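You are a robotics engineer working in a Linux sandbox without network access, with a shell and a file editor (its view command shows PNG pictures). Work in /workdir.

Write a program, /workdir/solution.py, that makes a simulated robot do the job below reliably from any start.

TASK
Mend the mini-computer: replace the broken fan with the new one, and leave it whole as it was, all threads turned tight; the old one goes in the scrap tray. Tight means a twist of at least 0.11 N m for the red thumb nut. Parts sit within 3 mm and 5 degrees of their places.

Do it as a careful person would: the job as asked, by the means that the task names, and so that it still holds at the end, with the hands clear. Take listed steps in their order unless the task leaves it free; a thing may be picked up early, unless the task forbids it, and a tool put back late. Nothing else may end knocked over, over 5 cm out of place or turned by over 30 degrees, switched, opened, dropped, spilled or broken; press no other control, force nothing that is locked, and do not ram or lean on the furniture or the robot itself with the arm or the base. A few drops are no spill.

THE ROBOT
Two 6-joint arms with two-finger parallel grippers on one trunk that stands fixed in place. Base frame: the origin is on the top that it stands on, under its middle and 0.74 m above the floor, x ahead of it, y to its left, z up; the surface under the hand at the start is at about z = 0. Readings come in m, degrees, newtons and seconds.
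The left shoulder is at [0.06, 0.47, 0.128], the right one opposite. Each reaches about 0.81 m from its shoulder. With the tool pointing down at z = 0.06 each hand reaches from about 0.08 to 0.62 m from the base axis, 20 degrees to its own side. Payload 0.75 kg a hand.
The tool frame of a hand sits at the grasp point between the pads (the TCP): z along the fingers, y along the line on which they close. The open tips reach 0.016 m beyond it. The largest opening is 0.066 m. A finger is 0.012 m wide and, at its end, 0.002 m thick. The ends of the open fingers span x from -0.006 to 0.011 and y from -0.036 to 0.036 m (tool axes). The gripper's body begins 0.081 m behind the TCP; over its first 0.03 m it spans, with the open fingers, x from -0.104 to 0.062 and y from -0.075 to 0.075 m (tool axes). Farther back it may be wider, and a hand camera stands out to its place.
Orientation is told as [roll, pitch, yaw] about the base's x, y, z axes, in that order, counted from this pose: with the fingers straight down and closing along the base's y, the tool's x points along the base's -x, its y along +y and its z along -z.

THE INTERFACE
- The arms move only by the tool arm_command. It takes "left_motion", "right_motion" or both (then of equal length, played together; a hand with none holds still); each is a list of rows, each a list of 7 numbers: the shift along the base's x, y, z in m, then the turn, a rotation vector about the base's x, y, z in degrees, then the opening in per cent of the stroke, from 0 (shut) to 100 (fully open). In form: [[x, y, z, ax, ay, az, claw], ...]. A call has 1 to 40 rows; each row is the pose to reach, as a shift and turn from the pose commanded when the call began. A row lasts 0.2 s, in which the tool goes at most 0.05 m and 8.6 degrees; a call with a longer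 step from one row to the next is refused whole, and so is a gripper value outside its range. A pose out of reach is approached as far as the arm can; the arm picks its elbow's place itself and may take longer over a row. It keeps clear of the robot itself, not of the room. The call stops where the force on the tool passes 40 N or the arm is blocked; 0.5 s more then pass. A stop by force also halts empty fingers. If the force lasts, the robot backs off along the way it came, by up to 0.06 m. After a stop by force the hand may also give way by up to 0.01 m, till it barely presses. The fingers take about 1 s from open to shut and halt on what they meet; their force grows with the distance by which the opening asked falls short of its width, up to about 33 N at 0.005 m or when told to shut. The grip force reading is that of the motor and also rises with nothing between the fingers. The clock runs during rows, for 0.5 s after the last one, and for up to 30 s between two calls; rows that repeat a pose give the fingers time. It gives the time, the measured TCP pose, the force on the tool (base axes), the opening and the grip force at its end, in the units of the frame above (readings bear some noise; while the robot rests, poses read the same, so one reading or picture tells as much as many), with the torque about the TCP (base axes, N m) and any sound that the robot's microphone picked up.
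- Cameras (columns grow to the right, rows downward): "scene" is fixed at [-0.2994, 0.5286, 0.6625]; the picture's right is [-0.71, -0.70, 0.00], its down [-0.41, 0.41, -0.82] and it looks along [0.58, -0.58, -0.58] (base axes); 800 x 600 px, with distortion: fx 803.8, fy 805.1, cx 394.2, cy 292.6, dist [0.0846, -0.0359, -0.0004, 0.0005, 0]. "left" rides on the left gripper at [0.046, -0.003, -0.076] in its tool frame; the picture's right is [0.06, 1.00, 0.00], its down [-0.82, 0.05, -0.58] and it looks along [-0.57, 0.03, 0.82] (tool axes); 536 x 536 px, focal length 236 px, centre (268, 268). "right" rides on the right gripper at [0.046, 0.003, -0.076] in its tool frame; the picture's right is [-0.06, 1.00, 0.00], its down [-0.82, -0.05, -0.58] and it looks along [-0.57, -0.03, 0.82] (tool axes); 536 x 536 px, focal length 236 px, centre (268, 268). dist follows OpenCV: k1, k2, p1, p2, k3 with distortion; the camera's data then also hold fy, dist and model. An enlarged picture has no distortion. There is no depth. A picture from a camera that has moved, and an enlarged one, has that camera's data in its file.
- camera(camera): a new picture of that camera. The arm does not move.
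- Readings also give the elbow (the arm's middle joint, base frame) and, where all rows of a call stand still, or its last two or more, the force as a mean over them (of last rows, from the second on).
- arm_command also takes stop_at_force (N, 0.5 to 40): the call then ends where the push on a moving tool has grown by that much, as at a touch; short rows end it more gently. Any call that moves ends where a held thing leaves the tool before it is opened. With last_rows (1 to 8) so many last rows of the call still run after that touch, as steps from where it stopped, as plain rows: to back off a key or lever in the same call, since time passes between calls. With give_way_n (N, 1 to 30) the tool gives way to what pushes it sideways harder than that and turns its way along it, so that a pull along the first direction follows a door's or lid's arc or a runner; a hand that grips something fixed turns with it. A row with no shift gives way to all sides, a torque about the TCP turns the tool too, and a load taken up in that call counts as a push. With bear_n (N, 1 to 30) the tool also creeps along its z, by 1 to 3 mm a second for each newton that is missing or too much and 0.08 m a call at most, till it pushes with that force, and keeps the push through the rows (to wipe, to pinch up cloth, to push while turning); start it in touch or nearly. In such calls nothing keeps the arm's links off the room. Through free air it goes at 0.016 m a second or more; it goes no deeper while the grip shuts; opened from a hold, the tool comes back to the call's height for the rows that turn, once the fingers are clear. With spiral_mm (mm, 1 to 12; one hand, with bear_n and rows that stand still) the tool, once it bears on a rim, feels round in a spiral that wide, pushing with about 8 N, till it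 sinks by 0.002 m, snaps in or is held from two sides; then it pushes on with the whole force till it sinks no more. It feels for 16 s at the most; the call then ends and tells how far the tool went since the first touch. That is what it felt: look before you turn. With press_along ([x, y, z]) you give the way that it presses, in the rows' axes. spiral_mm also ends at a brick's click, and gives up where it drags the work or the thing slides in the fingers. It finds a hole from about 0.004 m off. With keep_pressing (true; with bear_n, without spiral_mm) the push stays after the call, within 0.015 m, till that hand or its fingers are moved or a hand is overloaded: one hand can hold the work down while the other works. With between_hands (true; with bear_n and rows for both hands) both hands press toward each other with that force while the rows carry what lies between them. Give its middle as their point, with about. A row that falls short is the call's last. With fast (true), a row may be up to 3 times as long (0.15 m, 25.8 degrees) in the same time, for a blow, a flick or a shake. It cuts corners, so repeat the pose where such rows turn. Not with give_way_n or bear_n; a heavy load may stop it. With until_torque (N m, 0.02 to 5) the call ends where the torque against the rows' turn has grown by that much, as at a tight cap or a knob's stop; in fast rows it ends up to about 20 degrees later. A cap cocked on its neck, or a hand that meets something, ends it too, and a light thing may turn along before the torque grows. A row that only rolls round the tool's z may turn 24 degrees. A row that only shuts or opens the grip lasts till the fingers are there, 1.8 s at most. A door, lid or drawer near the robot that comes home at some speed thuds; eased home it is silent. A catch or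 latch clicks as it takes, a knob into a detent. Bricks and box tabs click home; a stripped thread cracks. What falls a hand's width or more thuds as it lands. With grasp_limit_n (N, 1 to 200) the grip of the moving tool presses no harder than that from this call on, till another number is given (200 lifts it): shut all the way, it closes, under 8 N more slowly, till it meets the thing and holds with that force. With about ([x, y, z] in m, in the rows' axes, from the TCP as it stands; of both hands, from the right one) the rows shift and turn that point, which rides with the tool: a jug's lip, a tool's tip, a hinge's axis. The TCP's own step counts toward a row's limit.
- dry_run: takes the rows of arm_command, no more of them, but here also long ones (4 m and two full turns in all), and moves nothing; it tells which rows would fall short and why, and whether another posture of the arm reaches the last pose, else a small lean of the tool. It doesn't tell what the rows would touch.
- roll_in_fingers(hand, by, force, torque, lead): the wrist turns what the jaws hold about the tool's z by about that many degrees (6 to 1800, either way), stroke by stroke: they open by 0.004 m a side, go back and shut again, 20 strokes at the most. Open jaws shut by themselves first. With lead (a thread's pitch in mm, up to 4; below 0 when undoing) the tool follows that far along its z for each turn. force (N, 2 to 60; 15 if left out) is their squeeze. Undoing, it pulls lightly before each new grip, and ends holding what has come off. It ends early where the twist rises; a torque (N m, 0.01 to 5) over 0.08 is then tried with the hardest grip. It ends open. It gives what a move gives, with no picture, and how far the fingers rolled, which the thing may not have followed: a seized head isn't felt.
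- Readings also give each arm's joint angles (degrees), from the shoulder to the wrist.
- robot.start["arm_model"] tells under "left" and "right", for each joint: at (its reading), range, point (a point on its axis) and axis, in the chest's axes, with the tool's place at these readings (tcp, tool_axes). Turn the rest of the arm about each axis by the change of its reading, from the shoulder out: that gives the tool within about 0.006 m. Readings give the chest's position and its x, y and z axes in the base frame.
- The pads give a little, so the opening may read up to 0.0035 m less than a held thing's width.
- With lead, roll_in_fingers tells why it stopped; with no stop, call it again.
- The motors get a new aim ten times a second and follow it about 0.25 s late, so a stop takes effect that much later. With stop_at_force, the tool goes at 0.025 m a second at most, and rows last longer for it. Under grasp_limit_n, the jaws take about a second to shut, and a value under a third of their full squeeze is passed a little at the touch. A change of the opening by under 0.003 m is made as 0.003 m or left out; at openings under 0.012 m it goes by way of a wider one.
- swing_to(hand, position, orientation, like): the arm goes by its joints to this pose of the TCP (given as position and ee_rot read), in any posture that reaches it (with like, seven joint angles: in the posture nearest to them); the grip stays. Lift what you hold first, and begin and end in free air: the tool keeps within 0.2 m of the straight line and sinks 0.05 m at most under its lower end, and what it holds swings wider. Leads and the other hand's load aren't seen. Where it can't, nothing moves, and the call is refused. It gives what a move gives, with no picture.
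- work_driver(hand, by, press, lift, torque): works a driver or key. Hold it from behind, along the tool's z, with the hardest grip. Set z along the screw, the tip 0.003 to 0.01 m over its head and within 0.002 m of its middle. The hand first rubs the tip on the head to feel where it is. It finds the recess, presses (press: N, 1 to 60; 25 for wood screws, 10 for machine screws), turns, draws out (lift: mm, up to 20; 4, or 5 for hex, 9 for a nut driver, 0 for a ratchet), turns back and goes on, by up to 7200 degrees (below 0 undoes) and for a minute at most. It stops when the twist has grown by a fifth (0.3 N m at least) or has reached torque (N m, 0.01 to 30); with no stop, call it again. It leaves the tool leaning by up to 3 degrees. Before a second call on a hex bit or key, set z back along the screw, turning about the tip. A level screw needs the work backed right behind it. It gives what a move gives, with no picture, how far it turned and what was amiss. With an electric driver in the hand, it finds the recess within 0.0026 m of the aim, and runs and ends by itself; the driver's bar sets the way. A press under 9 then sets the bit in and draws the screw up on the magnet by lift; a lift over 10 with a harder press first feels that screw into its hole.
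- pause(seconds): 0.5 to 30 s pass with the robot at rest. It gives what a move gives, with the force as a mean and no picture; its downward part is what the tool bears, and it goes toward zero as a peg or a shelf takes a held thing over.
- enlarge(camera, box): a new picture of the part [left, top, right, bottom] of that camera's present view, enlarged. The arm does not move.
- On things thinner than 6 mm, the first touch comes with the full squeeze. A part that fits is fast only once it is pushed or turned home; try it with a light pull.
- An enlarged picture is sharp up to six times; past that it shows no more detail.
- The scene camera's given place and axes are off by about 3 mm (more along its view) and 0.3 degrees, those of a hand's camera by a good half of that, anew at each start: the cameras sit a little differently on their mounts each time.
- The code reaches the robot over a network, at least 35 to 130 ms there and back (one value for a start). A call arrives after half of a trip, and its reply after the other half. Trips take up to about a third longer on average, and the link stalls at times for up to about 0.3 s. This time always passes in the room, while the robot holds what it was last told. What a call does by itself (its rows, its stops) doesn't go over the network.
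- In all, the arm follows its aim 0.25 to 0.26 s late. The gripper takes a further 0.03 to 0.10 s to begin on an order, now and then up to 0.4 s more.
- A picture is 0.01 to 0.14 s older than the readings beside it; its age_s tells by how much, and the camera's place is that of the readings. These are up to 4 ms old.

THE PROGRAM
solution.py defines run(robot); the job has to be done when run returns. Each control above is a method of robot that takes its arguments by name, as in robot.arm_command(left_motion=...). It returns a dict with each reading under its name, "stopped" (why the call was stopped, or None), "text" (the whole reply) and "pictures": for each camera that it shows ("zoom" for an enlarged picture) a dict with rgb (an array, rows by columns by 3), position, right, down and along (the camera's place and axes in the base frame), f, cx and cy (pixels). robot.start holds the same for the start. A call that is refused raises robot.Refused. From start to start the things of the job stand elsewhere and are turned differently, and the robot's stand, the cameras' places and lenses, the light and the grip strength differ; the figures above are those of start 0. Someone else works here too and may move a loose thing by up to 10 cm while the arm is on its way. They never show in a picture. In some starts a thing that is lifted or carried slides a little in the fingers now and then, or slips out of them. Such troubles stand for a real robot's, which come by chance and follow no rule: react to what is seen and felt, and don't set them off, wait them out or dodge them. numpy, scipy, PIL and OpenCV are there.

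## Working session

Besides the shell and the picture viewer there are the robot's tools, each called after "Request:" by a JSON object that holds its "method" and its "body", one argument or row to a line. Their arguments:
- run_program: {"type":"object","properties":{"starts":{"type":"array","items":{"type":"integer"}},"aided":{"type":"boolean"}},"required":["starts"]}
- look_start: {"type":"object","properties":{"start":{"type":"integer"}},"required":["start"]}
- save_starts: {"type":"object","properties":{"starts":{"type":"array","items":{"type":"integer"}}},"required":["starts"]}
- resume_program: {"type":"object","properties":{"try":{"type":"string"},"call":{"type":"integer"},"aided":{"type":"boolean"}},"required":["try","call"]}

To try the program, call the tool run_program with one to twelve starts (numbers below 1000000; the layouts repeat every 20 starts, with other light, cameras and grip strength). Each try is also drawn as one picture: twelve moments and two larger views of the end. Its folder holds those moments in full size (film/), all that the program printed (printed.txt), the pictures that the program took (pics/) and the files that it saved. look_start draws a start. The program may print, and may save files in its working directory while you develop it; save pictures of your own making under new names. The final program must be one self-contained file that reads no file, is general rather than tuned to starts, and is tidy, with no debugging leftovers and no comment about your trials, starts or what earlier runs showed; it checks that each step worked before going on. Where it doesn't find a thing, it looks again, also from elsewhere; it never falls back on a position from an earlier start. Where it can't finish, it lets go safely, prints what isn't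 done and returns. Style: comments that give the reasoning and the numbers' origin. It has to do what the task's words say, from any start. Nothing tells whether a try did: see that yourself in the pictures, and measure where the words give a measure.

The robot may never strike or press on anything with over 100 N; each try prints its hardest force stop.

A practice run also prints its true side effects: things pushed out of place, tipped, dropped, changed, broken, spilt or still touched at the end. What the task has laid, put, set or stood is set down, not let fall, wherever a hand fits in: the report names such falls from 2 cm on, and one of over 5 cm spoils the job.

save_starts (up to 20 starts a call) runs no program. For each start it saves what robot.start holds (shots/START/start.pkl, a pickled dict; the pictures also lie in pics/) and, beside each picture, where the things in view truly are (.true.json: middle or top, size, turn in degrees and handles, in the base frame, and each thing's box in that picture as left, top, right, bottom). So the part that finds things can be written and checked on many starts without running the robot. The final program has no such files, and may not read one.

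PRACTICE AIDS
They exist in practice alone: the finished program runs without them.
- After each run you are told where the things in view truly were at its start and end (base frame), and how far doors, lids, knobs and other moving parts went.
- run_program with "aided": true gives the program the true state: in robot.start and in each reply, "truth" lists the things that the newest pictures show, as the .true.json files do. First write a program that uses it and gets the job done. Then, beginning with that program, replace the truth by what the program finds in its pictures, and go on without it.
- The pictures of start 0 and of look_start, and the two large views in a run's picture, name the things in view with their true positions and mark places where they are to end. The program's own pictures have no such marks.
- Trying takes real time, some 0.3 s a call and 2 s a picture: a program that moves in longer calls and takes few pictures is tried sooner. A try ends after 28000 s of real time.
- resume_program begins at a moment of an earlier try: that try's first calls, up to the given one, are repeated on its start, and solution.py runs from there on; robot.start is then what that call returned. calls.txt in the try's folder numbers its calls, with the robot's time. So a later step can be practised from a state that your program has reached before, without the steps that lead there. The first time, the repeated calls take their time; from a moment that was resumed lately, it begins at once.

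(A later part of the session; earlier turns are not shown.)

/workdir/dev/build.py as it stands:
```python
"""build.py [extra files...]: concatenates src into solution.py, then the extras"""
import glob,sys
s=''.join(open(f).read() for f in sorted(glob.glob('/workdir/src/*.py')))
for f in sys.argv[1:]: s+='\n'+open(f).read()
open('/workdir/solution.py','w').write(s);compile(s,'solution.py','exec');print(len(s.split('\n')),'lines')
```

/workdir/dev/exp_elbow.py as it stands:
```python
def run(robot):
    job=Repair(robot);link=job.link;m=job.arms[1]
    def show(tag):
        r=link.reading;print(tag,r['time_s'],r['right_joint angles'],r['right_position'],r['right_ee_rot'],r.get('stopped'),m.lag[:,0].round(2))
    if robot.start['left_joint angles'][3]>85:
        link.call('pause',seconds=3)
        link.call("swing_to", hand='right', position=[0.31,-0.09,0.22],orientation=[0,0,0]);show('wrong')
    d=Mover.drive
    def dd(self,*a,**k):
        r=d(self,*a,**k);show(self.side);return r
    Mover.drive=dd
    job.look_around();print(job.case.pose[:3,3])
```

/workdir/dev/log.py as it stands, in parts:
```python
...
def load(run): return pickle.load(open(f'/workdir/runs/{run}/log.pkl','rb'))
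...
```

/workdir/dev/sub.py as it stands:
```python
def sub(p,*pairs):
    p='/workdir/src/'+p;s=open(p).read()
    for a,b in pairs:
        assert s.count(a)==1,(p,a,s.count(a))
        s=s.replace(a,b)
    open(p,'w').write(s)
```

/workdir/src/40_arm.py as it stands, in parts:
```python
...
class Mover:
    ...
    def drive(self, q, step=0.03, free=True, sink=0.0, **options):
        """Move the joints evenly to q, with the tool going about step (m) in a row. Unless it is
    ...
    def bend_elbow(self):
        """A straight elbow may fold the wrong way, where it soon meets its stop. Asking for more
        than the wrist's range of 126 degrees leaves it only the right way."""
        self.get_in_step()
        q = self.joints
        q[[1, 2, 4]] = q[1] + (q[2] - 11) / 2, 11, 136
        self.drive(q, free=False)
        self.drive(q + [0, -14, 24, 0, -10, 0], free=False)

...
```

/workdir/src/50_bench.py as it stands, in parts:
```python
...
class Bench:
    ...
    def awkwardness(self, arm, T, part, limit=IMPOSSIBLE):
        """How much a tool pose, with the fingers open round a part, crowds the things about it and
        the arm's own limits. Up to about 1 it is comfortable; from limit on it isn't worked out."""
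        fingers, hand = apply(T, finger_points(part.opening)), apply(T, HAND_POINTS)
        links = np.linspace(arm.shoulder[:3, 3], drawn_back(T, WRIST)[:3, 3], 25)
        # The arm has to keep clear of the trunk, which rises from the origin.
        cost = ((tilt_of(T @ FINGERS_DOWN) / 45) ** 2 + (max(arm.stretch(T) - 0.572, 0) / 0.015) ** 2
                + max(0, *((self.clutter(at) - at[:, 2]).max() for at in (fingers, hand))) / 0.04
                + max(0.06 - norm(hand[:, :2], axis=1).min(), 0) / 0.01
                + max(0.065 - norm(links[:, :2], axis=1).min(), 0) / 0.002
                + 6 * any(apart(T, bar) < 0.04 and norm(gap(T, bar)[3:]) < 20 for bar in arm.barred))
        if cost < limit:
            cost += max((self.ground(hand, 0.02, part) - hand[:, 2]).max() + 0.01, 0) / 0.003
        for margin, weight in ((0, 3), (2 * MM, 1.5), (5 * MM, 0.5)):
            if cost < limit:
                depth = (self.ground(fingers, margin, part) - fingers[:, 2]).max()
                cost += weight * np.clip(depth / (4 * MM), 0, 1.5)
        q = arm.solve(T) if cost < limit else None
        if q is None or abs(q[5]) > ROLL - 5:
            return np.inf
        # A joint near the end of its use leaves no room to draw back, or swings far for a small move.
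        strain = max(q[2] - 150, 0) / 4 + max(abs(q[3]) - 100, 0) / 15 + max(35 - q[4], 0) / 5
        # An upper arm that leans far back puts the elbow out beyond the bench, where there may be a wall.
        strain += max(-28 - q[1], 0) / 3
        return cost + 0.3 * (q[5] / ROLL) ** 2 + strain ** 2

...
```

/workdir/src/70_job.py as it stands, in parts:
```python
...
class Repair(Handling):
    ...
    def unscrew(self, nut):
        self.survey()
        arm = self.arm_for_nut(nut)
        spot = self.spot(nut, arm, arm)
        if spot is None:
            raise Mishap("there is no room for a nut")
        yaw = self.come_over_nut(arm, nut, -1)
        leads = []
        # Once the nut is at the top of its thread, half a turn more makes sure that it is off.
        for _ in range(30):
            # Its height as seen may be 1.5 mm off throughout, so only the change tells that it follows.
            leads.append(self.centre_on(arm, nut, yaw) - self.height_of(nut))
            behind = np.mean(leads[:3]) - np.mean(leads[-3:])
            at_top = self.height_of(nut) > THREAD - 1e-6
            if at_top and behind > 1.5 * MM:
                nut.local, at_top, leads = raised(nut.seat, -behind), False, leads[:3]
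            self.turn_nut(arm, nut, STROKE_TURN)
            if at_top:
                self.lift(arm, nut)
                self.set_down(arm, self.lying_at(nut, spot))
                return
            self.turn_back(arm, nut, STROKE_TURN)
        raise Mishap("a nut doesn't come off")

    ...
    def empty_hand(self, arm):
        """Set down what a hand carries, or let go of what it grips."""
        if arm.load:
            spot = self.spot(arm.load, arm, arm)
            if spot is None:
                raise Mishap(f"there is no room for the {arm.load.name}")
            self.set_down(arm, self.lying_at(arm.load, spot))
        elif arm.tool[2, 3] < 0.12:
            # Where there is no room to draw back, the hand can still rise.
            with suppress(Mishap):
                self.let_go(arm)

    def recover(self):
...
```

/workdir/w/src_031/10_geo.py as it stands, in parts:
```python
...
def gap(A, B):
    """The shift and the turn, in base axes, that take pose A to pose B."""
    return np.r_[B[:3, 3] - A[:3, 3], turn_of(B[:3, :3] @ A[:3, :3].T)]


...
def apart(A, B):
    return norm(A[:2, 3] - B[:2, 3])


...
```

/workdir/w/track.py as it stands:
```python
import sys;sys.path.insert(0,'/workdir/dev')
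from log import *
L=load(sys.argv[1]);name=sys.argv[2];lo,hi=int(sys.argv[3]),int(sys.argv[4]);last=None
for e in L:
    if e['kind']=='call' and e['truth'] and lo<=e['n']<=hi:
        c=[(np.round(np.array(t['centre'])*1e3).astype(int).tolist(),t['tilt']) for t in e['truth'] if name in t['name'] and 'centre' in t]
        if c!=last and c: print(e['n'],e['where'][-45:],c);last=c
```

```bash
cd /workdir; python3 dev/log.py 032_start364 186 236 | cut -c1-220 | head -90; python3 w/track.py 032_start364 "thumb" 186 240 | head -60
```

```text
186 t249 unscrew/lift2/lift/drive3 l 2 (157.3 20.1 86.4 y39.8 t0.2) F [0, 0, -3] Tz 0.03 w16.5   
   187 fit#302 ft2/lift/view/inspect_load NUT (156.5 19.5 69.2 y69.5 t0.2) d [-0.7, -0.5, -0.6, -0.1, 0.3, 0.0] m0.84 s0.76
   187 fit#303 screw/lift2/lift/<genexpr> LID (190.1 -54.8 40.6 y69.2 t0.5) d [-0.4, -0.4, -1.4, 0.3, 0.5, -0.1] m1.00 s0.42
   187 fit#304 screw/lift2/lift/<genexpr> LID (189.9 -53.9 51.8 y69.4 t1.0) d [-0.5, 0.5, -2.2, 0.8, -0.7, 0.1] m0.42 s0.35
188 t251 unscrew/set_down/travel/drive3 l 1 (157.4 19.7 88.5 y39.8 t0.1) F [1, 0, -4] Tz -0.01 w16.5   
189 t252 unscrew/set_down/travel/drive3 l 2 (157.5 19.6 88.9 y39.8 t0.1) F [1, -4, -2] Tz -0.02 w25.4   
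190 t254 unscrew/set_down/travel/drive3 r pause (296.4 -423.7 255.6 y0.0 t1.1) F [0, 0, 0] Tz 0.00 w66.0   
   190 NOTE drop DROP thumb nut at [157.  19.  71.] n190
191 t255 set_down/travel/drive3/drive3 l 1 (157.7 18.5 110.6 y39.8 t0.2) F [0, -2, -4] Tz -0.04 w0.0   
   191 MISHAP _run/remove/unscrew/set_down/travel/drive3/drive3/__init__ ('the thumb nut slipped out of the fingers',)
192 t256 empty_hand/let_go/relax/drive3 l 1 (158.0 16.9 110.8 y39.8 t0.6) F [-1, 0, 0] Tz 0.00 w0.0   
193 t257 over/empty_hand/let_go/set_fingers l 1 (157.7 16.9 110.8 y39.9 t0.6) F [1, -1, -1] Tz -0.02 w15.8   
194 t258 recover/empty_hand/let_go/drive3 l 3 (157.6 17.2 140.7 y39.8 t0.5) F [0, 0, -3] Tz 0.00 w15.8   
195 t259 survey/go_home/travel/drive3 l 2 (158.9 16.7 189.8 y39.9 t0.7) F [0, -1, -3] Tz 0.01 w15.8   
196 t263 survey/go_home/travel/drive3 l 16 (299.2 423.5 256.2 y0.1 t1.2) F [5, 0, 2] Tz -0.01 w15.8   
200 t265 _s/survey/hunt/set_fingers l 1 (298.3 423.5 255.6 y-0.0 t1.1) F [0, 0, 0] Tz -0.02 w66.0   
201 t270 survey/hunt/travel/drive3 l 19 (75.0 -6.3 181.1 y49.4 t1.3) F [0, 6, -2] Tz 0.01 w66.0   
202 t271 survey/hunt/travel/drive3 l 3 (78.8 -66.4 155.4 y50.2 t0.1) F [-1, 10, -3] Tz 0.01 w66.0   
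   203 fit#330 _s/survey/hunt/level LID (189.2 -53.2 40.6 y69.3 t0.1) d [-1.3, 1.2, -1.4, 0.1, -0.0, -0.0] m0.97 s0.62
   204 fit#332 _s/survey/hunt/ASKEW STANDING_NUT (156.0 23.1 49.0 y81.9 t1.4) d [-0.8, 4.3, 19.0, 1.0, -1.1, 81.9] m0.89 s1.00
   204 fit#333 _s/survey/hunt/ASKEW FLIPPED_NUT (156.7 23.6 63.9 y-73.7 t1.2) d [-0.0, 4.9, 33.9, -144.2, -106.1, -1.1] m0.68 s1.00
   204 fit#334 _s/survey/hunt/ASKEW LYING_NUT (150.2 16.9 57.6 y136.7 t86.3) d [-6.6, -1.8, 27.6, 42.0, 105.6, 99.0] m0.71 s1.00
   204 NOTE _s/survey/hunt/<genexpr> support STANDING_NUT_SHAPE tilt 0 [1.18]
   204 NOTE _s/survey/hunt/<genexpr> support STANDING_NUT_SHAPE tilt 1 [1.14]
   204 NOTE _s/survey/hunt/<genexpr> support FLIPPED_NUT_SHAPE tilt 179 [0.98]
   204 NOTE _s/survey/hunt/<genexpr> support LYING_NUT_SHAPE tilt 94 [1.04]
205 t292 survey/hunt/travel/drive3 l 27 (227.1 87.2 165.8 y-111.7 t0.1) F [2, -7, 2] Tz 0.03 w66.0   
206 t294 survey/hunt/travel/drive3 l 3 (234.2 109.9 161.8 y-129.6 t0.2) F [5, -6, 1] Tz 0.02 w66.0   
   207 fit#343 _s/survey/hunt/level LID (190.8 -55.6 42.1 y69.5 t0.1) d [1.6, -2.2, 0.1, -0.1, -0.1, 0.2] m0.88 s0.78
   208 fit#345 _s/survey/hunt/ASKEW STANDING_NUT (153.1 14.3 45.0 y73.8 t2.9) d [-3.7, -4.4, 15.0, -1.0, 3.0, 73.8] m0.71 s1.00
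   208 fit#346 _s/survey/hunt/ASKEW FLIPPED_NUT (154.1 15.8 62.7 y-117.8 t4.2) d [-2.7, -3.0, 32.7, 145.2, 102.6, -5.6] m0.55 s1.00
   208 fit#347 _s/survey/hunt/ASKEW LYING_NUT (162.0 25.5 59.2 y-38.4 t86.5) d [5.2, 6.8, 29.2, 89.5, -31.6, -29.4] m0.60 s1.00
   208 NOTE _s/survey/hunt/<genexpr> support STANDING_NUT_SHAPE tilt 0 [1.18 0.89]
   208 NOTE _s/survey/hunt/<genexpr> support STANDING_NUT_SHAPE tilt 1 [1.14 0.89]
   208 NOTE _s/survey/hunt/<genexpr> support FLIPPED_NUT_SHAPE tilt 179 [0.98 0.79]
   208 NOTE _s/survey/hunt/<genexpr> support LYING_NUT_SHAPE tilt 94 [1.04 0.77]
   208 NOTE _s/survey/hunt/<genexpr> support STANDING_NUT_SHAPE tilt 1 [1.16 0.99]
   208 NOTE _s/survey/hunt/<genexpr> support LYING_NUT_SHAPE tilt 94 [0.87 0.86]
209 t316 survey/hunt/travel/drive3 l 13 (243.4 -33.4 158.1 y140.2 t0.3) F [-2, 6, -1] Tz 0.03 w66.0   
   210 fit#357 _s/survey/hunt/level LID (189.2 -54.6 42.3 y69.4 t0.2) d [-1.4, 0.9, 0.3, -0.1, 0.2, -0.1] m0.84 s0.83
   211 fit#359 _s/survey/hunt/ASKEW STANDING_NUT (156.5 21.1 51.9 y95.7 t2.7) d [-0.3, 2.3, 21.9, 3.0, 0.2, 95.6] m0.95 s1.00
   211 fit#360 _s/survey/hunt/ASKEW FLIPPED_NUT (153.6 22.8 63.4 y22.8 t5.3) d [-3.2, 4.0, 33.4, -132.4, -114.2, 1.6] m0.73 s1.00
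   211 fit#361 _s/survey/hunt/ASKEW LYING_NUT (161.3 18.6 56.9 y-119.6 t86.3) d [4.5, -0.1, 26.9, 54.9, -93.7, -88.0] m0.76 s1.00
   211 NOTE _s/survey/hunt/<genexpr> support STANDING_NUT_SHAPE tilt 1 [1.31 1.18 0.89]
   211 NOTE _s/survey/hunt/<genexpr> support STANDING_NUT_SHAPE tilt 2 [1.29 1.14 0.89]
   211 NOTE _s/survey/hunt/<genexpr> support FLIPPED_NUT_SHAPE tilt 178 [0.99 0.98 0.79]
   211 NOTE _s/survey/hunt/<genexpr> support LYING_NUT_SHAPE tilt 94 [1.04 0.77 0.69]
   211 NOTE _s/survey/hunt/<genexpr> support STANDING_NUT_SHAPE tilt 2 [1.2  1.16 0.99]
   211 NOTE _s/survey/hunt/<genexpr> support LYING_NUT_SHAPE tilt 94 [0.87 0.86 0.86]
   211 NOTE _s/survey/hunt/<genexpr> support STANDING_NUT_SHAPE tilt 3 [1.24 1.16 0.96]
   211 NOTE _s/survey/hunt/<genexpr> support FLIPPED_NUT_SHAPE tilt 174 [1.06 0.93 0.84]
   211 NOTE _s/survey/hunt/<genexpr> support LYING_NUT_SHAPE tilt 94 [1.11 0.73 0.67]
   211 NOTE note NOTED thumb nut c[155.  23.  55.] tilt 1 on case askew False | true [([158, 21, 57], -76.0, 0), ([225, -129, 52], -111.0, 0)] n211
212 t340 survey/go_home/travel/drive3 l 3 (222.5 18.4 186.5 y139.9 t0.3) F [3, -8, 3] Tz 0.02 w66.0   
213 t348 survey/go_home/travel/drive3 l 34 (335.5 330.5 259.1 y-57.5 t0.8) F [4, -3, 2] Tz 0.01 w66.0   
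214 t351 survey/go_home/travel/drive3 l 12 (295.8 424.2 255.5 y-0.1 t1.1) F [3, -2, 3] Tz 0.02 w66.0   
218 t353 come_over_nut/approach/set_fingers l 1 (295.4 424.3 255.1 y-0.0 t1.0) F [4, -1, 2] Tz 0.01 w36.0   
219 t356 approach/overlook/travel/drive3 l 15 (166.3 -0.4 179.9 y-100.4 t0.7) F [-3, 7, -2] Tz 0.03 w36.0   
220 t358 approach/overlook/travel/drive3 l 4 (189.1 -59.9 148.9 y-99.9 t0.6) F [-3, 10, -3] Tz -0.01 w36.0   
   221 fit#388 nut/approach/overlook/look LID (189.4 -54.4 42.1 y69.4 t0.1) d [-0.2, 0.0, 0.1, 0.1, 0.0, -0.1] m0.87 s0.84
222 t360 crew/come_over_nut/approach/drive3 l 7 (160.9 18.3 83.4 y-99.5 t0.4) F [2, -7, -1] Tz -0.03 w36.0   
   223 fit#392 ome_over_nut/approach/look NUT (156.3 20.2 51.6 y69.4 t0.0) d [0.7, -0.0, 3.8, -0.0, -0.0, -0.0] m0.85 s1.00
224 t362 nscrew/come_over_nut/settle/drive3 l 1 (157.7 20.2 89.1 y-99.8 t0.3) F [1, -8, -1] Tz 0.01 w36.0   
225 t362 nscrew/come_over_nut/settle/drive3 l 1 (156.7 20.1 84.1 y-100.0 t0.3) F [1, -1, 2] Tz 0.02 w36.0   
226 t364 emove/unscrew/come_over_nut/drive3 l 2 (155.9 21.4 67.8 y-100.0 t0.3) F [0, 0, 2] Tz 0.02 w36.0   
   227 fit#400 n/remove/unscrew/centre_on NUT (156.4 20.2 47.6 y69.4 t0.0) d [0.1, 0.1, -0.1, -0.0, -0.0, -0.0] m0.86 s1.00
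228 t365 unscrew/centre_on/settle/drive3 l 1 (156.2 19.0 75.4 y-100.0 t0.4) F [0, -1, -4] Tz 0.03 w36.0   
229 t366 unscrew/centre_on/settle/drive3 l 1 (155.6 23.3 66.7 y-100.0 t0.1) F [0, -1, 3] Tz 0.02 w36.0   
230 t366 unscrew/centre_on/settle/drive3 l 1 (155.7 19.4 75.1 y-100.0 t0.1) F [0, 0, 0] Tz -0.04 w36.0   
231 t367 unscrew/centre_on/settle/drive3 l 1 (156.2 21.1 67.9 y-100.0 t0.2) F [0, -2, 2] Tz 0.03 w36.0   
232 t368 screw/turn_nut/shut_on/set_fingers l 1 (156.7 21.0 66.9 y-100.1 t0.1) F [0, 0, 6] Tz -0.01 w15.8   
233 t371 remove/unscrew/turn_nut/roll l 7 (141.4 17.6 65.7 y34.7 t0.6) F [-1, 2, 0] Tz -0.05 w0.0 stopped in row 7 (left hand): the held thing left the tool; the commanded pose is now the measured one  
   233 MISHAP _run/remove/unscrew/turn_nut/roll ('the left arm was stopped (stopped in row 7 (left hand): the held thing left the tool; the commanded pose is now the measured one)',)
234 t372 empty_hand/let_go/relax/drive3 l 1 (141.5 17.2 65.7 y34.6 t0.6) F [0, -1, 1] Tz 0.00 w0.0   
235 t373 over/empty_hand/let_go/set_fingers l 1 (141.4 16.8 65.5 y34.7 t0.7) F [0, -3, 2] Tz -0.02 w15.8   
236 t374 recover/empty_hand/let_go/drive3 l 3 (142.3 19.3 93.6 y34.7 t0.7) F [0, -1, -3] Tz 0.05 w15.8   
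186 _run/remove/unscrew/lift2/lift/drive3 [([158, 21, 77], 0), ([225, -129, 52], 0)]
188 _run/remove/unscrew/set_down/travel/drive3 [([158, 20, 79], 0), ([225, -129, 52], 0)]
189 _run/remove/unscrew/set_down/travel/drive3 [([158, 21, 57], 0), ([225, -129, 52], 0)]
233 _run/remove/unscrew/turn_nut/roll [([160, 20, 57], 0), ([226, -131, 52], 0)]
```

```bash
cd /workdir; cat > /tmp/t.py <<'EOF'
import pickle,sys,numpy as np
np.set_printoptions(precision=3,suppress=True,linewidth=200)
L=pickle.load(open(sys.argv[1]+'/log.pkl','rb'));ns=[int(a) for a in sys.argv[2:]]
for e in L:
    if e['kind']=='call' and e['n'] in ns:
        r=e['r'];k=e['args']
        if e['control']=='arm_command':
            m=k.get('right_motion') or k.get('left_motion');k={'hand':'right' if 'right_motion' in k else 'left','rows':len(m),'last':np.round(m[-1],3).tolist()}
        print(e['n'],e['control'],e['where'][-40:],k)
        print('    ',r.get('time_s'),r.get('left_joint angles'),r.get('left_position'),r.get('left_ee_rot'),r.get('left_grip_width'),r.get('left_finger_force'),[t for t in e['text'] if t.strip()][:3], 'lag',e['arms']['left']['lag'][:,0])
EOF
python3 /tmp/t.py runs/032_start364 188 189 190 191 192 231 232 233 234 260 261 262;  python3 /tmp/t.py runs/032_start366 306 307 308 309; python3 /tmp/t.py runs/032_start369 311 312 313 314;  python3 /tmp/t.py runs/032_start340 196 197 198 199
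```

```text
188 arm_command un/remove/unscrew/set_down/travel/drive3 {'hand': 'left', 'rows': 1, 'last': [0.0, 0.0, 0.001, 0.068, -0.152, 0.29, 0.0]}
     251.3 [77.9, 23.7, 0.0, 84.0, -0.1, 72.4, 117.7] [0.1574, 0.0197, 0.0885] [0.0, -0.1, 39.8] 0.0165 33.3 [] lag [-0.123 -0.993 -0.608  0.056  0.04  -0.042]
189 arm_command un/remove/unscrew/set_down/travel/drive3 {'hand': 'left', 'rows': 2, 'last': [0.0, 0.0, 0.0, 0.0, 0.0, 0.0, 38.636]}
     252.5 [77.9, 23.6, 0.0, 83.9, -0.1, 72.4, 117.7] [0.1575, 0.0196, 0.0889] [-0.1, -0.1, 39.8] 0.0254 0.0 [] lag [-0.123 -0.994 -0.585  0.056  0.031 -0.042]
190 pause un/remove/unscrew/set_down/travel/drive3 {'seconds': 0.5}
     253.6 [77.8, 23.6, 0.0, 83.9, -0.1, 72.4, 117.7] [0.1576, 0.0194, 0.0892] [-0.1, -0.1, 39.8] 0.0254 0.1 [] lag [-0.123 -0.994 -0.585  0.056  0.031 -0.042]
191 arm_command ve/unscrew/set_down/travel/drive3/drive3 {'hand': 'left', 'rows': 1, 'last': [0.0, 0.0, 0.021, -0.127, 0.015, -0.006, 0.0]}
     254.9 [77.9, 22.6, 0.0, 81.3, -0.1, 76.0, 117.7] [0.1577, 0.0185, 0.1106] [-0.2, -0.1, 39.8] 0.0 26.1 [] lag [-0.123 -0.994 -0.585  0.056  0.031 -0.042]
192 arm_command n/recover/empty_hand/let_go/relax/drive3 {'hand': 'left', 'rows': 1, 'last': [-0.0, 0.001, -0.01, 0.986, 0.168, 0.001, 0.0]}
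     255.8 [77.8, 22.6, 0.0, 81.3, -0.1, 75.5, 117.7] [0.158, 0.0169, 0.1108] [-0.6, 0.2, 39.8] 0.0 25.4 [] lag [-0.123 -0.994 -0.585  0.056  0.031 -0.042]
231 arm_command n/remove/unscrew/centre_on/settle/drive3 {'hand': 'left', 'rows': 1, 'last': [-0.001, 0.005, -0.019, 1.714, 0.188, 0.18, 53.788]}
     367.3 [78.0, 24.7, 0.0, 86.4, -0.3, 69.0, -22.0] [0.1562, 0.0211, 0.0679] [0.2, 0.1, -100.0] 0.036 0.2 [] lag [ 0.069 -0.955 -0.587  0.099 -0.009 -0.078]
232 arm_command ove/unscrew/turn_nut/shut_on/set_fingers {'hand': 'left', 'rows': 1, 'last': [0.0, 0.0, 0.0, 0.0, 0.0, 0.0, 0.0]}
     368.5 [77.9, 24.8, 0.0, 86.4, -0.1, 68.9, -22.2] [0.1567, 0.021, 0.0669] [0.0, 0.1, -100.1] 0.0158 32.5 [] lag [ 0.069 -0.919 -0.639  0.121  0.012 -0.095]
233 arm_command _run/remove/unscrew/turn_nut/roll {'hand': 'left', 'rows': 7, 'last': [0.0, 0.0, 0.0, -0.578, 0.823, 159.997, 0.0]}
     370.8 [79.5, 24.9, 0.0, 86.5, 0.7, 68.6, 113.9] [0.1414, 0.0176, 0.0657] [0.3, 0.5, 34.7] 0.0 26.3 ['stopped in row 7 (left hand): the held thing left the tool; the commanded pose is now the measured one'] lag [ 0.069 -0.919 -0.639  0.121  0.012 -0.095]
234 arm_command n/recover/empty_hand/let_go/relax/drive3 {'hand': 'left', 'rows': 1, 'last': [0.0, 0.0, -0.003, 0.0, 0.0, 0.0, 0.0]}
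     371.6 [79.5, 24.9, 0.0, 86.5, 0.7, 68.5, 113.9] [0.1415, 0.0172, 0.0657] [0.2, 0.6, 34.6] 0.0 26.1 [] lag [ 0.069 -0.919 -0.639  0.121  0.012 -0.095]
260 arm_command n/remove/unscrew/centre_on/settle/drive3 {'hand': 'left', 'rows': 1, 'last': [-0.0, 0.005, -0.025, 2.422, 0.271, -0.261, 53.788]}
     398.1 [77.8, 25.1, 0.0, 85.7, -0.3, 69.1, -42.3] [0.1586, 0.0187, 0.068] [0.2, 0.1, -120.1] 0.036 0.1 [] lag [ 0.122 -1.159 -0.36   0.008  0.035  0.061]
261 arm_command ove/unscrew/turn_nut/shut_on/set_fingers {'hand': 'left', 'rows': 1, 'last': [0.0, 0.0, 0.0, 0.0, 0.0, 0.0, 0.0]}
     399.3 [77.8, 25.3, 0.0, 85.8, -0.2, 69.0, -42.3] [0.1585, 0.0188, 0.0662] [0.1, 0.1, -120.1] 0.0168 32.9 [] lag [ 0.122 -1.162 -0.372  0.041  0.044  0.069]
262 arm_command _run/remove/unscrew/turn_nut/roll {'hand': 'left', 'rows': 7, 'last': [0.0, 0.0, 0.0, -0.715, 0.951, 159.996, 0.0]}
     401.3 [77.8, 25.3, 0.0, 85.8, -0.1, 69.0, 117.0] [0.158, 0.0187, 0.0663] [0.0, -0.2, 39.2] 0.0168 33.3 [] lag [ 0.122 -1.162 -0.372  0.041  0.044  0.069]
306 arm_command n/remove/unscrew/centre_on/settle/drive3 {'hand': 'left', 'rows': 1, 'last': [-0.002, 0.003, -0.012, 0.707, 0.389, 0.194, 53.788]}
     477.5 [54.0, 41.4, 0.0, 56.7, 4.1, 80.3, -86.7] [0.3693, 0.02, 0.0725] [1.4, -4.2, -140.1] 0.0358 0.1 [] lag [-0.068 -1.458 -0.169  0.151 -0.256 -0.048]
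307 arm_command ove/unscrew/turn_nut/shut_on/set_fingers {'hand': 'left', 'rows': 1, 'last': [0.0, 0.0, 0.0, 0.0, 0.0, 0.0, 0.0]}
     478.7 [54.1, 41.6, 0.0, 56.7, 3.9, 80.2, -86.6] [0.3694, 0.0198, 0.0704] [1.3, -4.0, -140.0] 0.0168 33.2 [] lag [-0.068 -1.394 -0.216  0.143 -0.236 -0.048]
308 arm_command _run/remove/unscrew/turn_nut/roll {'hand': 'left', 'rows': 7, 'last': [0.0, 0.0, 0.0, 5.494, 11.923, 159.461, 0.0]}
     481.3 [55.0, 41.7, 0.0, 56.7, 4.5, 80.3, 73.2] [0.3602, 0.0146, 0.0696] [-2.5, 3.9, 18.9] 0.0 25.5 ['stopped in row 7 (left hand): the held thing left the tool; the commanded pose is now the measured one'] lag [-0.068 -1.394 -0.216  0.143 -0.236 -0.048]
309 arm_command n/recover/empty_hand/let_go/relax/drive3 {'hand': 'left', 'rows': 1, 'last': [0.0, 0.0, -0.003, 0.0, 0.0, 0.0, 0.0]}
     482.2 [55.0, 41.7, 0.0, 56.8, 4.5, 79.9, 73.2] [0.3604, 0.0135, 0.069] [-2.8, 3.8, 18.9] 0.0 25.9 [] lag [-0.068 -1.394 -0.216  0.143 -0.236 -0.048]
311 enlarge _run/remove/unscrew/centre_on/view {'camera': 'left', 'box': [118, 30, 418, 330]}
     None None None None None None ['1.79 times; it has an f, cx and cy of its own'] lag [ 0.084 -1.234 -0.144 -0.031 -0.235  0.137]
312 arm_command ove/unscrew/turn_nut/shut_on/set_fingers {'hand': 'left', 'rows': 1, 'last': [0.0, 0.0, 0.0, 0.0, 0.0, 0.0, 0.0]}
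     446.4 [58.7, 33.2, 0.0, 71.6, 2.3, 76.1, -81.9] [0.3136, 0.0376, 0.0705] [-1.1, -2.1, -140.0] 0.0167 32.9 [] lag [ 0.084 -1.234 -0.144 -0.031 -0.235  0.137]
313 arm_command _run/remove/unscrew/turn_nut/roll {'hand': 'left', 'rows': 7, 'last': [0.0, 0.0, 0.0, 5.832, 2.48, 159.874, 0.0]}
     448.9 [59.5, 33.0, 0.0, 72.3, 2.7, 75.9, 71.9] [0.3049, 0.0356, 0.0681] [0.4, 2.9, 13.1] 0.0 26.0 ['stopped in row 7 (left hand): the held thing left the tool; the commanded pose is now the measured one'] lag [ 0.084 -1.234 -0.144 -0.031 -0.235  0.137]
314 arm_command n/recover/empty_hand/let_go/relax/drive3 {'hand': 'left', 'rows': 1, 'last': [0.0, 0.0, -0.003, 0.0, 0.0, 0.0, 0.0]}
     449.7 [59.5, 33.0, 0.0, 72.4, 2.7, 75.5, 71.9] [0.3052, 0.0348, 0.068] [0.1, 2.8, 13.1] 0.0 25.8 [] lag [ 0.084 -1.234 -0.144 -0.031 -0.235  0.137]
196 enlarge _run/remove/unscrew/centre_on/view {'camera': 'left', 'box': [118, 30, 418, 330]}
     None None None None None None ['1.79 times; it has an f, cx and cy of its own'] lag [-0.057 -0.761 -0.785  0.016  0.18  -0.083]
197 arm_command ove/unscrew/turn_nut/shut_on/set_fingers {'hand': 'left', 'rows': 1, 'last': [0.0, 0.0, 0.0, 0.0, 0.0, 0.0, 0.0]}
     321.1 [64.1, 26.5, 0.0, 83.0, 0.0, 70.2, -75.8] [0.2652, 0.0459, 0.0702] [0.3, -0.2, -139.9] 0.0166 32.9 [] lag [-0.057 -0.761 -0.785  0.016  0.18  -0.083]
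198 arm_command _run/remove/unscrew/turn_nut/roll {'hand': 'left', 'rows': 7, 'last': [0.0, 0.0, 0.0, -0.533, 2.162, 159.985, 0.0]}
     323.6 [65.3, 26.7, 0.0, 83.1, 0.9, 70.3, 83.3] [0.2537, 0.0418, 0.0681] [0.0, 0.8, 18.3] 0.0 25.7 ['stopped in row 7 (left hand): the held thing left the tool; the commanded pose is now the measured one'] lag [-0.057 -0.761 -0.785  0.016  0.18  -0.083]
199 arm_command n/recover/empty_hand/let_go/relax/drive3 {'hand': 'left', 'rows': 1, 'last': [0.0, 0.0, -0.003, 0.0, 0.0, 0.0, 0.0]}
     324.6 [65.3, 26.7, 0.0, 83.2, 0.9, 70.1, 83.3] [0.2537, 0.0415, 0.0679] [-0.1, 0.8, 18.3] 0.0 26.1 [] lag [-0.057 -0.761 -0.785  0.016  0.18  -0.083]
```

```bash
cd /workdir; cat > /tmp/e.py <<'EOF'
from sub import sub
sub('40_arm.py',
('''        self.drive(q, free=False)
        self.drive(q + [0''','''        with suppress(Mishap):
            self.drive(q, free=False)
        self.drive(q + [0'''))
sub('50_bench.py',
('''                + 6 * any(apart(T, bar) < 0.04 and norm(gap(T, bar)[3:]) < 20 for bar in arm.barred))
''','''                + 6 * any(norm(gap(T, bar) / np.repeat([0.06, 20], 3)) < 1 for bar in arm.barred))
'''))
sub('70_job.py',
("False, leads[:3]\n","False, []\n"))
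EOF
cd dev; PYTHONPATH=. python3 /tmp/e.py; cd ..; python3 dev/build.py dev/exp_elbow.py
```

```text
2171 lines
```

Request:
{"method": "run_program", "body": {
  "starts": [343,303,383,423],
  "aided": true
}}

```text
start 343: the program ran to its end; ended at 13 s after 12 calls; force stops 0; side effects: none; picture: runs/036_start343/film.png
truly, at the start (base frame, m): mini-computer middle [0.41, 0.174, 0.027], turned -42.0 degrees; air duct middle [0.41, 0.174, 0.041], turned -42.0 degrees; computer lid middle [0.41, 0.174, 0.051], turned -42.0 degrees; new fan middle [0.249, 0.113, 0.006], turned 17.0 degrees; red thumb nut middle [0.328, 0.169, 0.052], turned -42.0 degrees; red thumb nut middle [0.492, 0.179, 0.052], turned -42.0 degrees; broken fan middle [0.41, 0.174, 0.03], turned -42.0 degrees; scrap tray top [0.339, -0.113, 0.004], turned 31.0 degrees; scrap tray middle [0.339, -0.113, 0.013], turned 31.0 degrees; hard drive middle [0.355, -0.234, 0.058], turned -90.0 degrees; hard drive middle [0.355, -0.278, 0.058], turned -90.0 degrees; server fan middle [0.455, -0.253, 0.048], turned -90.0 degrees; repair leaflet middle [0.633, 0.028, 0.133], turned -90.0 degrees; hard drive middle [0.355, -0.322, 0.058], turned -90.0 degrees; controller card middle [0.261, -0.3, 0.037], turned -90.0 degrees; drive holder middle [0.368, -0.3, 0.012], turned -90.0 degrees
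truly, at the end (base frame, m): mini-computer middle [0.41, 0.174, 0.027], turned -42.0 degrees; air duct middle [0.41, 0.174, 0.041], turned -42.0 degrees; computer lid middle [0.41, 0.174, 0.051], turned -42.0 degrees; new fan middle [0.249, 0.113, 0.006], turned 17.0 degrees; red thumb nut middle [0.328, 0.169, 0.052], turned -42.0 degrees; red thumb nut middle [0.492, 0.179, 0.052], turned -42.0 degrees; broken fan middle [0.41, 0.174, 0.03], turned -42.0 degrees; scrap tray top [0.339, -0.113, 0.004], turned 31.0 degrees; hard drive middle [0.355, -0.366, 0.058], turned -90.0 degrees; hard drive middle [0.355, -0.322, 0.058], turned -90.0 degrees; server frame middle [0.38, -0.505, 0.068], turned -90.0 degrees; controller card middle [0.261, -0.3, 0.037], turned -90.0 degrees; drive comb middle [0.25, -0.475, 0.008], turned -90.0 degrees; hard drive middle [0.355, -0.278, 0.058], turned -90.0 degrees; dust screen middle [0.455, -0.347, 0.056], turned -90.0 degrees; hard drive middle [0.355, -0.234, 0.058], turned -90.0 degrees
left 2.5 [56.6, 55.4, 0.0, 6.9, 0.2, 121.2, 56.4] [0.3535, -0.0235, 0.1895] [-2.8, 2.0, 0.2] None [0. 0. 0. 0. 0. 0.]
left 4.4 [56.6, 55.3, 0.0, 6.9, 0.2, 121.2, 56.4] [0.3535, -0.0235, 0.1898] [-2.8, 2.0, 0.2] None [0. 0. 0. 0. 0. 0.]
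right 8.5 [56.6, 40.3, 0.0, 37.1, 0.2, 124.8, 56.3] [0.3109, -0.0882, 0.1993] [-18.6, 12.1, -1.6] None [0. 0. 0. 0. 0. 0.]
right 9.4 [56.6, 40.4, 0.0, 41.3, 0.2, 122.0, 56.3] [0.3109, -0.0885, 0.1781] [-20.0, 13.0, -1.9] None [ 0.   -0.97 -0.89  0.    0.28  0.  ]
right 12.4 [10.8, -22.4, 0.0, 106.8, 0.0, 94.7, 10.9] [0.2984, -0.4245, 0.2576] [0.2, -0.9, -0.2] None [ 0.29 -0.19 -0.25 -0.02 -0.16  0.09]
[ 4.17128912e-01  1.72246231e-01 -6.93889390e-18]

start 303: the program ran to its end; ended at 18 s after 14 calls; force stops 0; side effects: none; picture: runs/036_start303/film.png
truly, at the start (base frame, m): mini-computer middle [0.41, 0.174, 0.027], turned -42.0 degrees; air duct middle [0.41, 0.174, 0.041], turned -42.0 degrees; computer lid middle [0.41, 0.174, 0.051], turned -42.0 degrees; new fan middle [0.249, 0.113, 0.006], turned 17.0 degrees; red thumb nut middle [0.328, 0.169, 0.052], turned -42.0 degrees; red thumb nut middle [0.492, 0.178, 0.052], turned -42.0 degrees; broken fan middle [0.41, 0.174, 0.03], turned -42.0 degrees; scrap tray top [0.339, -0.114, 0.004], turned 31.0 degrees; scrap tray middle [0.339, -0.114, 0.013], turned 31.0 degrees; hard drive middle [0.355, -0.234, 0.058], turned -90.0 degrees; hard drive middle [0.355, -0.278, 0.058], turned -90.0 degrees; server fan middle [0.455, -0.253, 0.048], turned -90.0 degrees; repair leaflet middle [0.633, 0.028, 0.133], turned -90.0 degrees; hard drive middle [0.355, -0.322, 0.058], turned -90.0 degrees; controller card middle [0.261, -0.3, 0.037], turned -90.0 degrees; drive holder middle [0.367, -0.3, 0.012], turned -90.0 degrees
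truly, at the end (base frame, m): mini-computer middle [0.41, 0.174, 0.027], turned -42.0 degrees; air duct middle [0.41, 0.174, 0.041], turned -42.0 degrees; computer lid middle [0.41, 0.174, 0.051], turned -42.0 degrees; new fan middle [0.249, 0.113, 0.006], turned 17.0 degrees; red thumb nut middle [0.328, 0.169, 0.052], turned -42.0 degrees; red thumb nut middle [0.492, 0.178, 0.052], turned -42.0 degrees; broken fan middle [0.41, 0.174, 0.03], turned -42.0 degrees; scrap tray top [0.339, -0.114, 0.004], turned 31.0 degrees; hard drive middle [0.355, -0.366, 0.058], turned -90.0 degrees; hard drive middle [0.355, -0.322, 0.058], turned -90.0 degrees; controller card middle [0.261, -0.3, 0.037], turned -90.0 degrees; drive comb middle [0.25, -0.475, 0.008], turned -90.0 degrees; hard drive middle [0.355, -0.278, 0.058], turned -90.0 degrees; server frame middle [0.38, -0.505, 0.068], turned -90.0 degrees; dust screen middle [0.455, -0.347, 0.056], turned -90.0 degrees; hard drive middle [0.355, -0.234, 0.058], turned -90.0 degrees
wrong 5.5 [56.6, 55.5, 0.0, 1.2, 0.2, 126.7, 56.7] [0.3456, -0.0353, 0.2143] [-2.7, 2.0, -0.1] None [0. 0. 0. 0. 0. 0.]
left 7.5 [56.6, 55.5, 0.0, 1.2, 0.2, 126.7, 56.7] [0.3454, -0.0355, 0.2146] [-2.7, 2.0, -0.1] None [0. 0. 0. 0. 0. 0.]
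left 9.4 [56.6, 55.4, 0.0, 1.3, 0.2, 126.7, 56.8] [0.3451, -0.0356, 0.2148] [-2.7, 1.9, -0.1] None [0. 0. 0. 0. 0. 0.]
right 13.9 [56.6, 37.7, 0.0, 36.3, 0.3, 124.8, 57.0] [0.3094, -0.09, 0.2223] [-15.9, 10.3, -1.8] None [0. 0. 0. 0. 0. 0.]
right 14.9 [56.6, 36.9, 0.0, 46.8, 0.2, 117.0, 57.0] [0.3098, -0.0892, 0.1781] [-17.5, 11.2, -2.1] None [ 0.   -1.56  0.15  0.   -0.33  0.  ]
right 17.9 [11.4, -23.0, 0.0, 108.0, -0.2, 93.7, 11.4] [0.2965, -0.423, 0.254] [0.1, -1.4, 0.0] None [-0.28 -0.16 -0.22  0.18 -0.11 -0.27]
[4.05868530e-01 1.83087637e-01 6.93889390e-18]

start 383: the program ran to its end; ended at 40 s after 16 calls; force stops 0; side effects: none; picture: runs/036_start383/film.png
truly, at the start (base frame, m): mini-computer middle [0.41, 0.174, 0.027], turned -42.0 degrees; air duct middle [0.41, 0.174, 0.041], turned -42.0 degrees; computer lid middle [0.41, 0.174, 0.051], turned -42.0 degrees; new fan middle [0.249, 0.113, 0.006], turned 17.0 degrees; red thumb nut middle [0.328, 0.169, 0.052], turned -42.0 degrees; red thumb nut middle [0.492, 0.178, 0.052], turned -42.0 degrees; broken fan middle [0.41, 0.174, 0.03], turned -42.0 degrees; scrap tray top [0.339, -0.114, 0.004], turned 31.0 degrees; scrap tray middle [0.339, -0.114, 0.013], turned 31.0 degrees; hard drive middle [0.355, -0.234, 0.058], turned -90.0 degrees; hard drive middle [0.355, -0.278, 0.058], turned -90.0 degrees; server fan middle [0.455, -0.253, 0.048], turned -90.0 degrees; repair leaflet middle [0.633, 0.028, 0.133], turned -90.0 degrees; hard drive middle [0.355, -0.322, 0.058], turned -90.0 degrees; controller card middle [0.261, -0.3, 0.037], turned -90.0 degrees; drive holder middle [0.367, -0.3, 0.012], turned -90.0 degrees
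truly, at the end (base frame, m): mini-computer middle [0.41, 0.174, 0.027], turned -42.0 degrees; air duct middle [0.41, 0.174, 0.041], turned -42.0 degrees; computer lid middle [0.41, 0.174, 0.051], turned -42.0 degrees; new fan middle [0.249, 0.113, 0.006], turned 17.0 degrees; red thumb nut middle [0.328, 0.169, 0.052], turned -42.0 degrees; red thumb nut middle [0.492, 0.178, 0.052], turned -42.0 degrees; broken fan middle [0.41, 0.174, 0.03], turned -42.0 degrees; scrap tray top [0.339, -0.114, 0.004], turned 31.0 degrees; hard drive middle [0.355, -0.366, 0.058], turned -90.0 degrees; hard drive middle [0.355, -0.322, 0.058], turned -90.0 degrees; drive comb middle [0.25, -0.475, 0.008], turned -90.0 degrees; controller card middle [0.261, -0.3, 0.037], turned -90.0 degrees; server frame middle [0.38, -0.505, 0.068], turned -90.0 degrees; hard drive middle [0.355, -0.278, 0.058], turned -90.0 degrees; dust screen middle [0.455, -0.347, 0.056], turned -90.0 degrees; hard drive middle [0.355, -0.234, 0.058], turned -90.0 degrees
left 2.3 [55.5, 36.4, 0.0, 37.9, 0.2, 106.7, 55.3] [0.3491, -0.0483, 0.2154] [-0.8, 0.7, 0.2] None [0. 0. 0. 0. 0. 0.]
left 4.5 [55.5, 36.4, 0.0, 37.9, 0.2, 106.7, 55.3] [0.3491, -0.0483, 0.2153] [-0.7, 0.7, 0.2] None [0. 0. 0. 0. 0. 0.]
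right 6.7 [55.5, 26.9, 0.0, 61.2, 0.3, 94.4, 55.3] [0.331, -0.0743, 0.1786] [-2.0, 1.7, 0.2] None [ 0.   -1.1  -0.31  0.   -0.14  0.  ]
right 9.6 [11.0, -22.5, 0.0, 107.5, 0.0, 94.1, 10.9] [0.2977, -0.4239, 0.2547] [0.1, -1.0, 0.1] None [ 0.05 -0.12 -0.27  0.09 -0.2   0.16]
left 21.4 [10.9, -22.7, 0.0, 107.9, -0.1, 94.0, 10.9] [0.297, -0.4246, 0.2535] [0.1, -0.9, 0.0] None [ 0.05 -0.12 -0.27  0.09 -0.2   0.16]
left 22.2 [10.9, -22.7, 0.0, 107.9, -0.1, 94.0, 10.9] [0.297, -0.4246, 0.2535] [0.1, -0.9, 0.0] None [ 0.05 -0.12 -0.27  0.09 -0.2   0.16]
left 40.2 [10.9, -22.9, 0.0, 107.9, -0.1, 94.0, 10.9] [0.2967, -0.425, 0.254] [0.1, -1.1, 0.0] None [ 0.05 -0.12 -0.27  0.09 -0.2   0.16]
[0.41267673 0.19461182 0.        ]

start 423: the program ran to its end; ended at 14 s after 11 calls; force stops 0; side effects: none; picture: runs/036_start423/film.png
truly, at the start (base frame, m): mini-computer middle [0.41, 0.174, 0.027], turned -42.0 degrees; air duct middle [0.41, 0.174, 0.041], turned -42.0 degrees; computer lid middle [0.41, 0.174, 0.051], turned -42.0 degrees; new fan middle [0.249, 0.113, 0.006], turned 17.0 degrees; red thumb nut middle [0.328, 0.169, 0.052], turned -42.0 degrees; red thumb nut middle [0.492, 0.178, 0.052], turned -42.0 degrees; broken fan middle [0.41, 0.174, 0.03], turned -42.0 degrees; scrap tray top [0.339, -0.114, 0.004], turned 31.0 degrees; scrap tray middle [0.339, -0.114, 0.013], turned 31.0 degrees; hard drive middle [0.355, -0.234, 0.058], turned -90.0 degrees; hard drive middle [0.355, -0.278, 0.058], turned -90.0 degrees; server fan middle [0.455, -0.253, 0.048], turned -90.0 degrees; repair leaflet middle [0.633, 0.028, 0.133], turned -90.0 degrees; hard drive middle [0.355, -0.322, 0.058], turned -90.0 degrees; controller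 card middle [0.261, -0.3, 0.037], turned -90.0 degrees; drive holder middle [0.367, -0.3, 0.012], turned -90.0 degrees
truly, at the end (base frame, m): mini-computer middle [0.41, 0.174, 0.027], turned -42.0 degrees; computer lid middle [0.41, 0.174, 0.051], turned -42.0 degrees; new fan middle [0.249, 0.113, 0.006], turned 17.0 degrees; red thumb nut middle [0.328, 0.169, 0.052], turned -42.0 degrees; red thumb nut middle [0.492, 0.178, 0.052], turned -42.0 degrees; scrap tray top [0.339, -0.114, 0.004], turned 31.0 degrees; hard drive middle [0.355, -0.366, 0.058], turned -90.0 degrees; hard drive middle [0.355, -0.322, 0.058], turned -90.0 degrees; server frame middle [0.38, -0.505, 0.068], turned -90.0 degrees; controller card middle [0.261, -0.3, 0.037], turned -90.0 degrees; hard drive middle [0.355, -0.278, 0.058], turned -90.0 degrees; drive comb middle [0.25, -0.475, 0.008], turned -90.0 degrees; dust screen middle [0.455, -0.347, 0.056], turned -90.0 degrees; hard drive middle [0.355, -0.234, 0.058], turned -90.0 degrees; drive holder middle [0.367, -0.3, 0.012], turned -90.0 degrees; server fan middle [0.455, -0.253, 0.048], turned -90.0 degrees
wrong 5.2 [56.4, 21.5, 0.0, 64.7, 0.2, 95.9, 56.6] [0.3123, -0.0886, 0.205] [-1.7, 1.3, -0.2] None [0. 0. 0. 0. 0. 0.]
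left 7.4 [56.5, 21.4, 0.0, 64.9, 0.2, 95.8, 56.6] [0.312, -0.0889, 0.2051] [-1.7, 1.3, -0.2] None [0. 0. 0. 0. 0. 0.]
left 8.8 [56.5, 21.4, 0.0, 64.9, 0.2, 95.8, 56.6] [0.3119, -0.089, 0.2052] [-1.7, 1.3, -0.2] None [0. 0. 0. 0. 0. 0.]
right 10.4 [56.5, 21.7, 0.0, 68.7, 0.2, 92.8, 56.6] [0.311, -0.09, 0.1831] [-2.6, 1.8, -0.3] None [ 0.   -0.47 -0.56  0.    0.05  0.  ]
right 13.4 [11.1, -21.8, 0.0, 107.3, -0.1, 94.2, 11.0] [0.2998, -0.4235, 0.2525] [0.0, -0.4, 0.0] None [ 0.04 -0.21 -0.35  0.08 -0.04  0.05]
[0.41303467 0.17159443 0.        ]
```

```bash
cd /workdir; python3 dev/log.py 032_start340 755 773 | cut -c1-200; python3 w/track.py 032_start340 "duct" 380 775 | head -40
```

```text
755 t1101 _run/fit/fetch/set_fingers l 1 (358.2 23.0 156.7 y99.8 t0.6) F [-3, 4, -1] Tz -0.01 w65.7   
756 t1106 fetch/overlook/travel/drive3 l 22 (245.0 35.3 159.1 y-64.4 t0.3) F [3, -9, 2] Tz -0.01 w65.7   
757 t1109 fetch/overlook/travel/drive3 l 12 (185.4 63.8 153.3 y-154.0 t0.5) F [2, -8, 1] Tz -0.01 w65.7   
   758 fit#1378 fit/fetch/overlook/look CASE (192.1 68.9 0.1 y-64.3 t0.1) d [0.2, 0.1, 0.1, -0.0, 0.0, -0.0] m0.93 s0.88
   759 fit#1380 _run/fit/fetch/check_seat NEW_FAN (192.2 69.6 24.4 y-64.2 t0.4) d [0.0, 0.6, 0.4, 0.1, 0.4, 0.1] m0.95 s1.00
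760 t1111 take/grip/approach/set_fingers l 1 (184.9 63.4 153.1 y-154.2 t0.6) F [2, -7, 1] Tz 0.03 w65.7   
761 t1113 grip/approach/travel/drive3 l 8 (387.4 75.6 84.0 y-149.3 t0.6) F [-4, 6, -1] Tz 0.04 w65.7   
762 t1114 grip/approach/travel/drive3 l 1 (382.1 73.3 75.3 y-149.9 t0.4) F [3, -3, 1] Tz 0.02 w65.7   
   763 fit#1387 grip/approach/look/level CASE (191.4 76.9 0.2 y-64.5 t0.1) d [-0.8, 7.8, 0.2, 0.0, 0.1, -0.2] m0.81 s0.52
   763 fit#1388 grip/approach/look/level TRAY (263.2 -107.4 0.5 y86.4 t0.3) d [-11.5, 11.0, 0.5, -0.2, -0.1, -1.1] m0.99 s0.76
   764 fit#1390 take/grip/approach/look DUCT (384.5 73.8 0.6 y-59.7 t0.0) d [-0.1, -2.4, 0.6, -0.0, 0.0, -0.0] m0.89 s1.00
765 t1116 take/grip/approach/drive3 l 2 (381.4 71.5 42.1 y-149.8 t0.4) F [2, 0, 1] Tz 0.01 w65.7   
   766 fit#1394 take/grip/approach/look DUCT (384.3 73.8 -0.5 y-59.7 t0.0) d [-0.2, -0.0, -0.5, 0.0, 0.0, 0.0] m0.88 s1.00
767 t1117 take/grip/settle/drive3 l 1 (381.3 72.5 37.3 y-149.8 t0.5) F [3, -3, 1] Tz 0.01 w65.7   
768 t1118 take/grip/settle/drive3 l 2 (380.8 73.7 23.5 y-149.9 t0.4) F [1, -1, 2] Tz 0.03 w65.7   
769 t1119 take/grip/relax/drive3 l 1 (380.2 75.6 21.0 y-149.9 t0.1) F [4, -5, -1] Tz 0.00 w65.7   
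770 t1121 take/grip/shut_on/set_fingers l 1 (380.1 75.6 21.1 y-150.0 t0.1) F [0, -2, -1] Tz 0.00 w53.8   
771 t1122 take/grip/shut_on/set_fingers l 1 (379.7 75.3 21.2 y-149.9 t0.2) F [1, -1, -1] Tz 0.01 w65.7   
   771 MISHAP _run/fit/fetch/take/grip/shut_on/__init__ ("the air duct isn't between the fingers",)
772 t1122 empty_hand/let_go/relax/drive3 l 1 (379.1 75.7 18.8 y-150.0 t0.2) F [2, -5, 0] Tz 0.03 w65.7   
773 t1124 recover/empty_hand/let_go/drive3 l 3 (377.7 77.0 46.2 y-150.0 t0.3) F [1, -1, -3] Tz 0.00 w65.7   
380 _run/remove/unscrew/centre_on/settle/drive3 [([191, 70, 41], 0)]
476 _run/remove/unscrew/turn_nut/roll [([192, 70, 41], 0)]
576 emove/put_aside/take/grip/shut_on/set_fingers [([193, 69, 41], 0)]
577 _run/remove/put_aside/take/lift2/lift/drive3 [([193, 69, 48], 0)]
578 _run/remove/put_aside/take/lift2/lift/drive3 [([192, 70, 60], 0)]
580 _run/remove/put_aside/set_down/travel/drive3 [([192, 70, 76], 0)]
581 _run/remove/put_aside/set_down/travel/drive3 [([407, 168, 73], 1)]
582 _run/remove/put_aside/set_down/travel/drive3 [([404, 163, 30], 0)]
584 _run/remove/put_aside/set_down/drive3 [([404, 163, 19], 0)]
585 _run/remove/put_aside/set_down/lower/drive3 [([404, 165, 15], 0)]
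586 _run/remove/put_aside/set_down/lower/drive3 [([405, 165, 13], 0)]
587 _run/remove/put_aside/set_down/lower/drive3 [([405, 164, 10], 0)]
588 _run/remove/put_aside/set_down/lower/drive3 [([406, 164, 9], 0)]
692 un/fit/fetch/take/grip/approach/travel/drive3 [([394, 117, 9], 0)]
693 un/fit/fetch/take/grip/approach/travel/drive3 [([384, 76, 9], 0)]
734 _run/fit/fetch/take/lift2/lift/drive3 [([385, 76, 16], 0)]
735 _run/fit/fetch/take/lift2/lift/drive3 [([385, 75, 23], 0)]
736 _run/fit/fetch/take/lift2/lift/drive3 [([385, 74, 9], 0)]
770 _run/fit/fetch/take/grip/shut_on/set_fingers [([383, 78, 9], 0)]
```

```bash
cd /workdir; rm -rf w/src_037; cp -r src w/src_037; python3 dev/build.py dev/hook.py
```

```text
2221 lines
```

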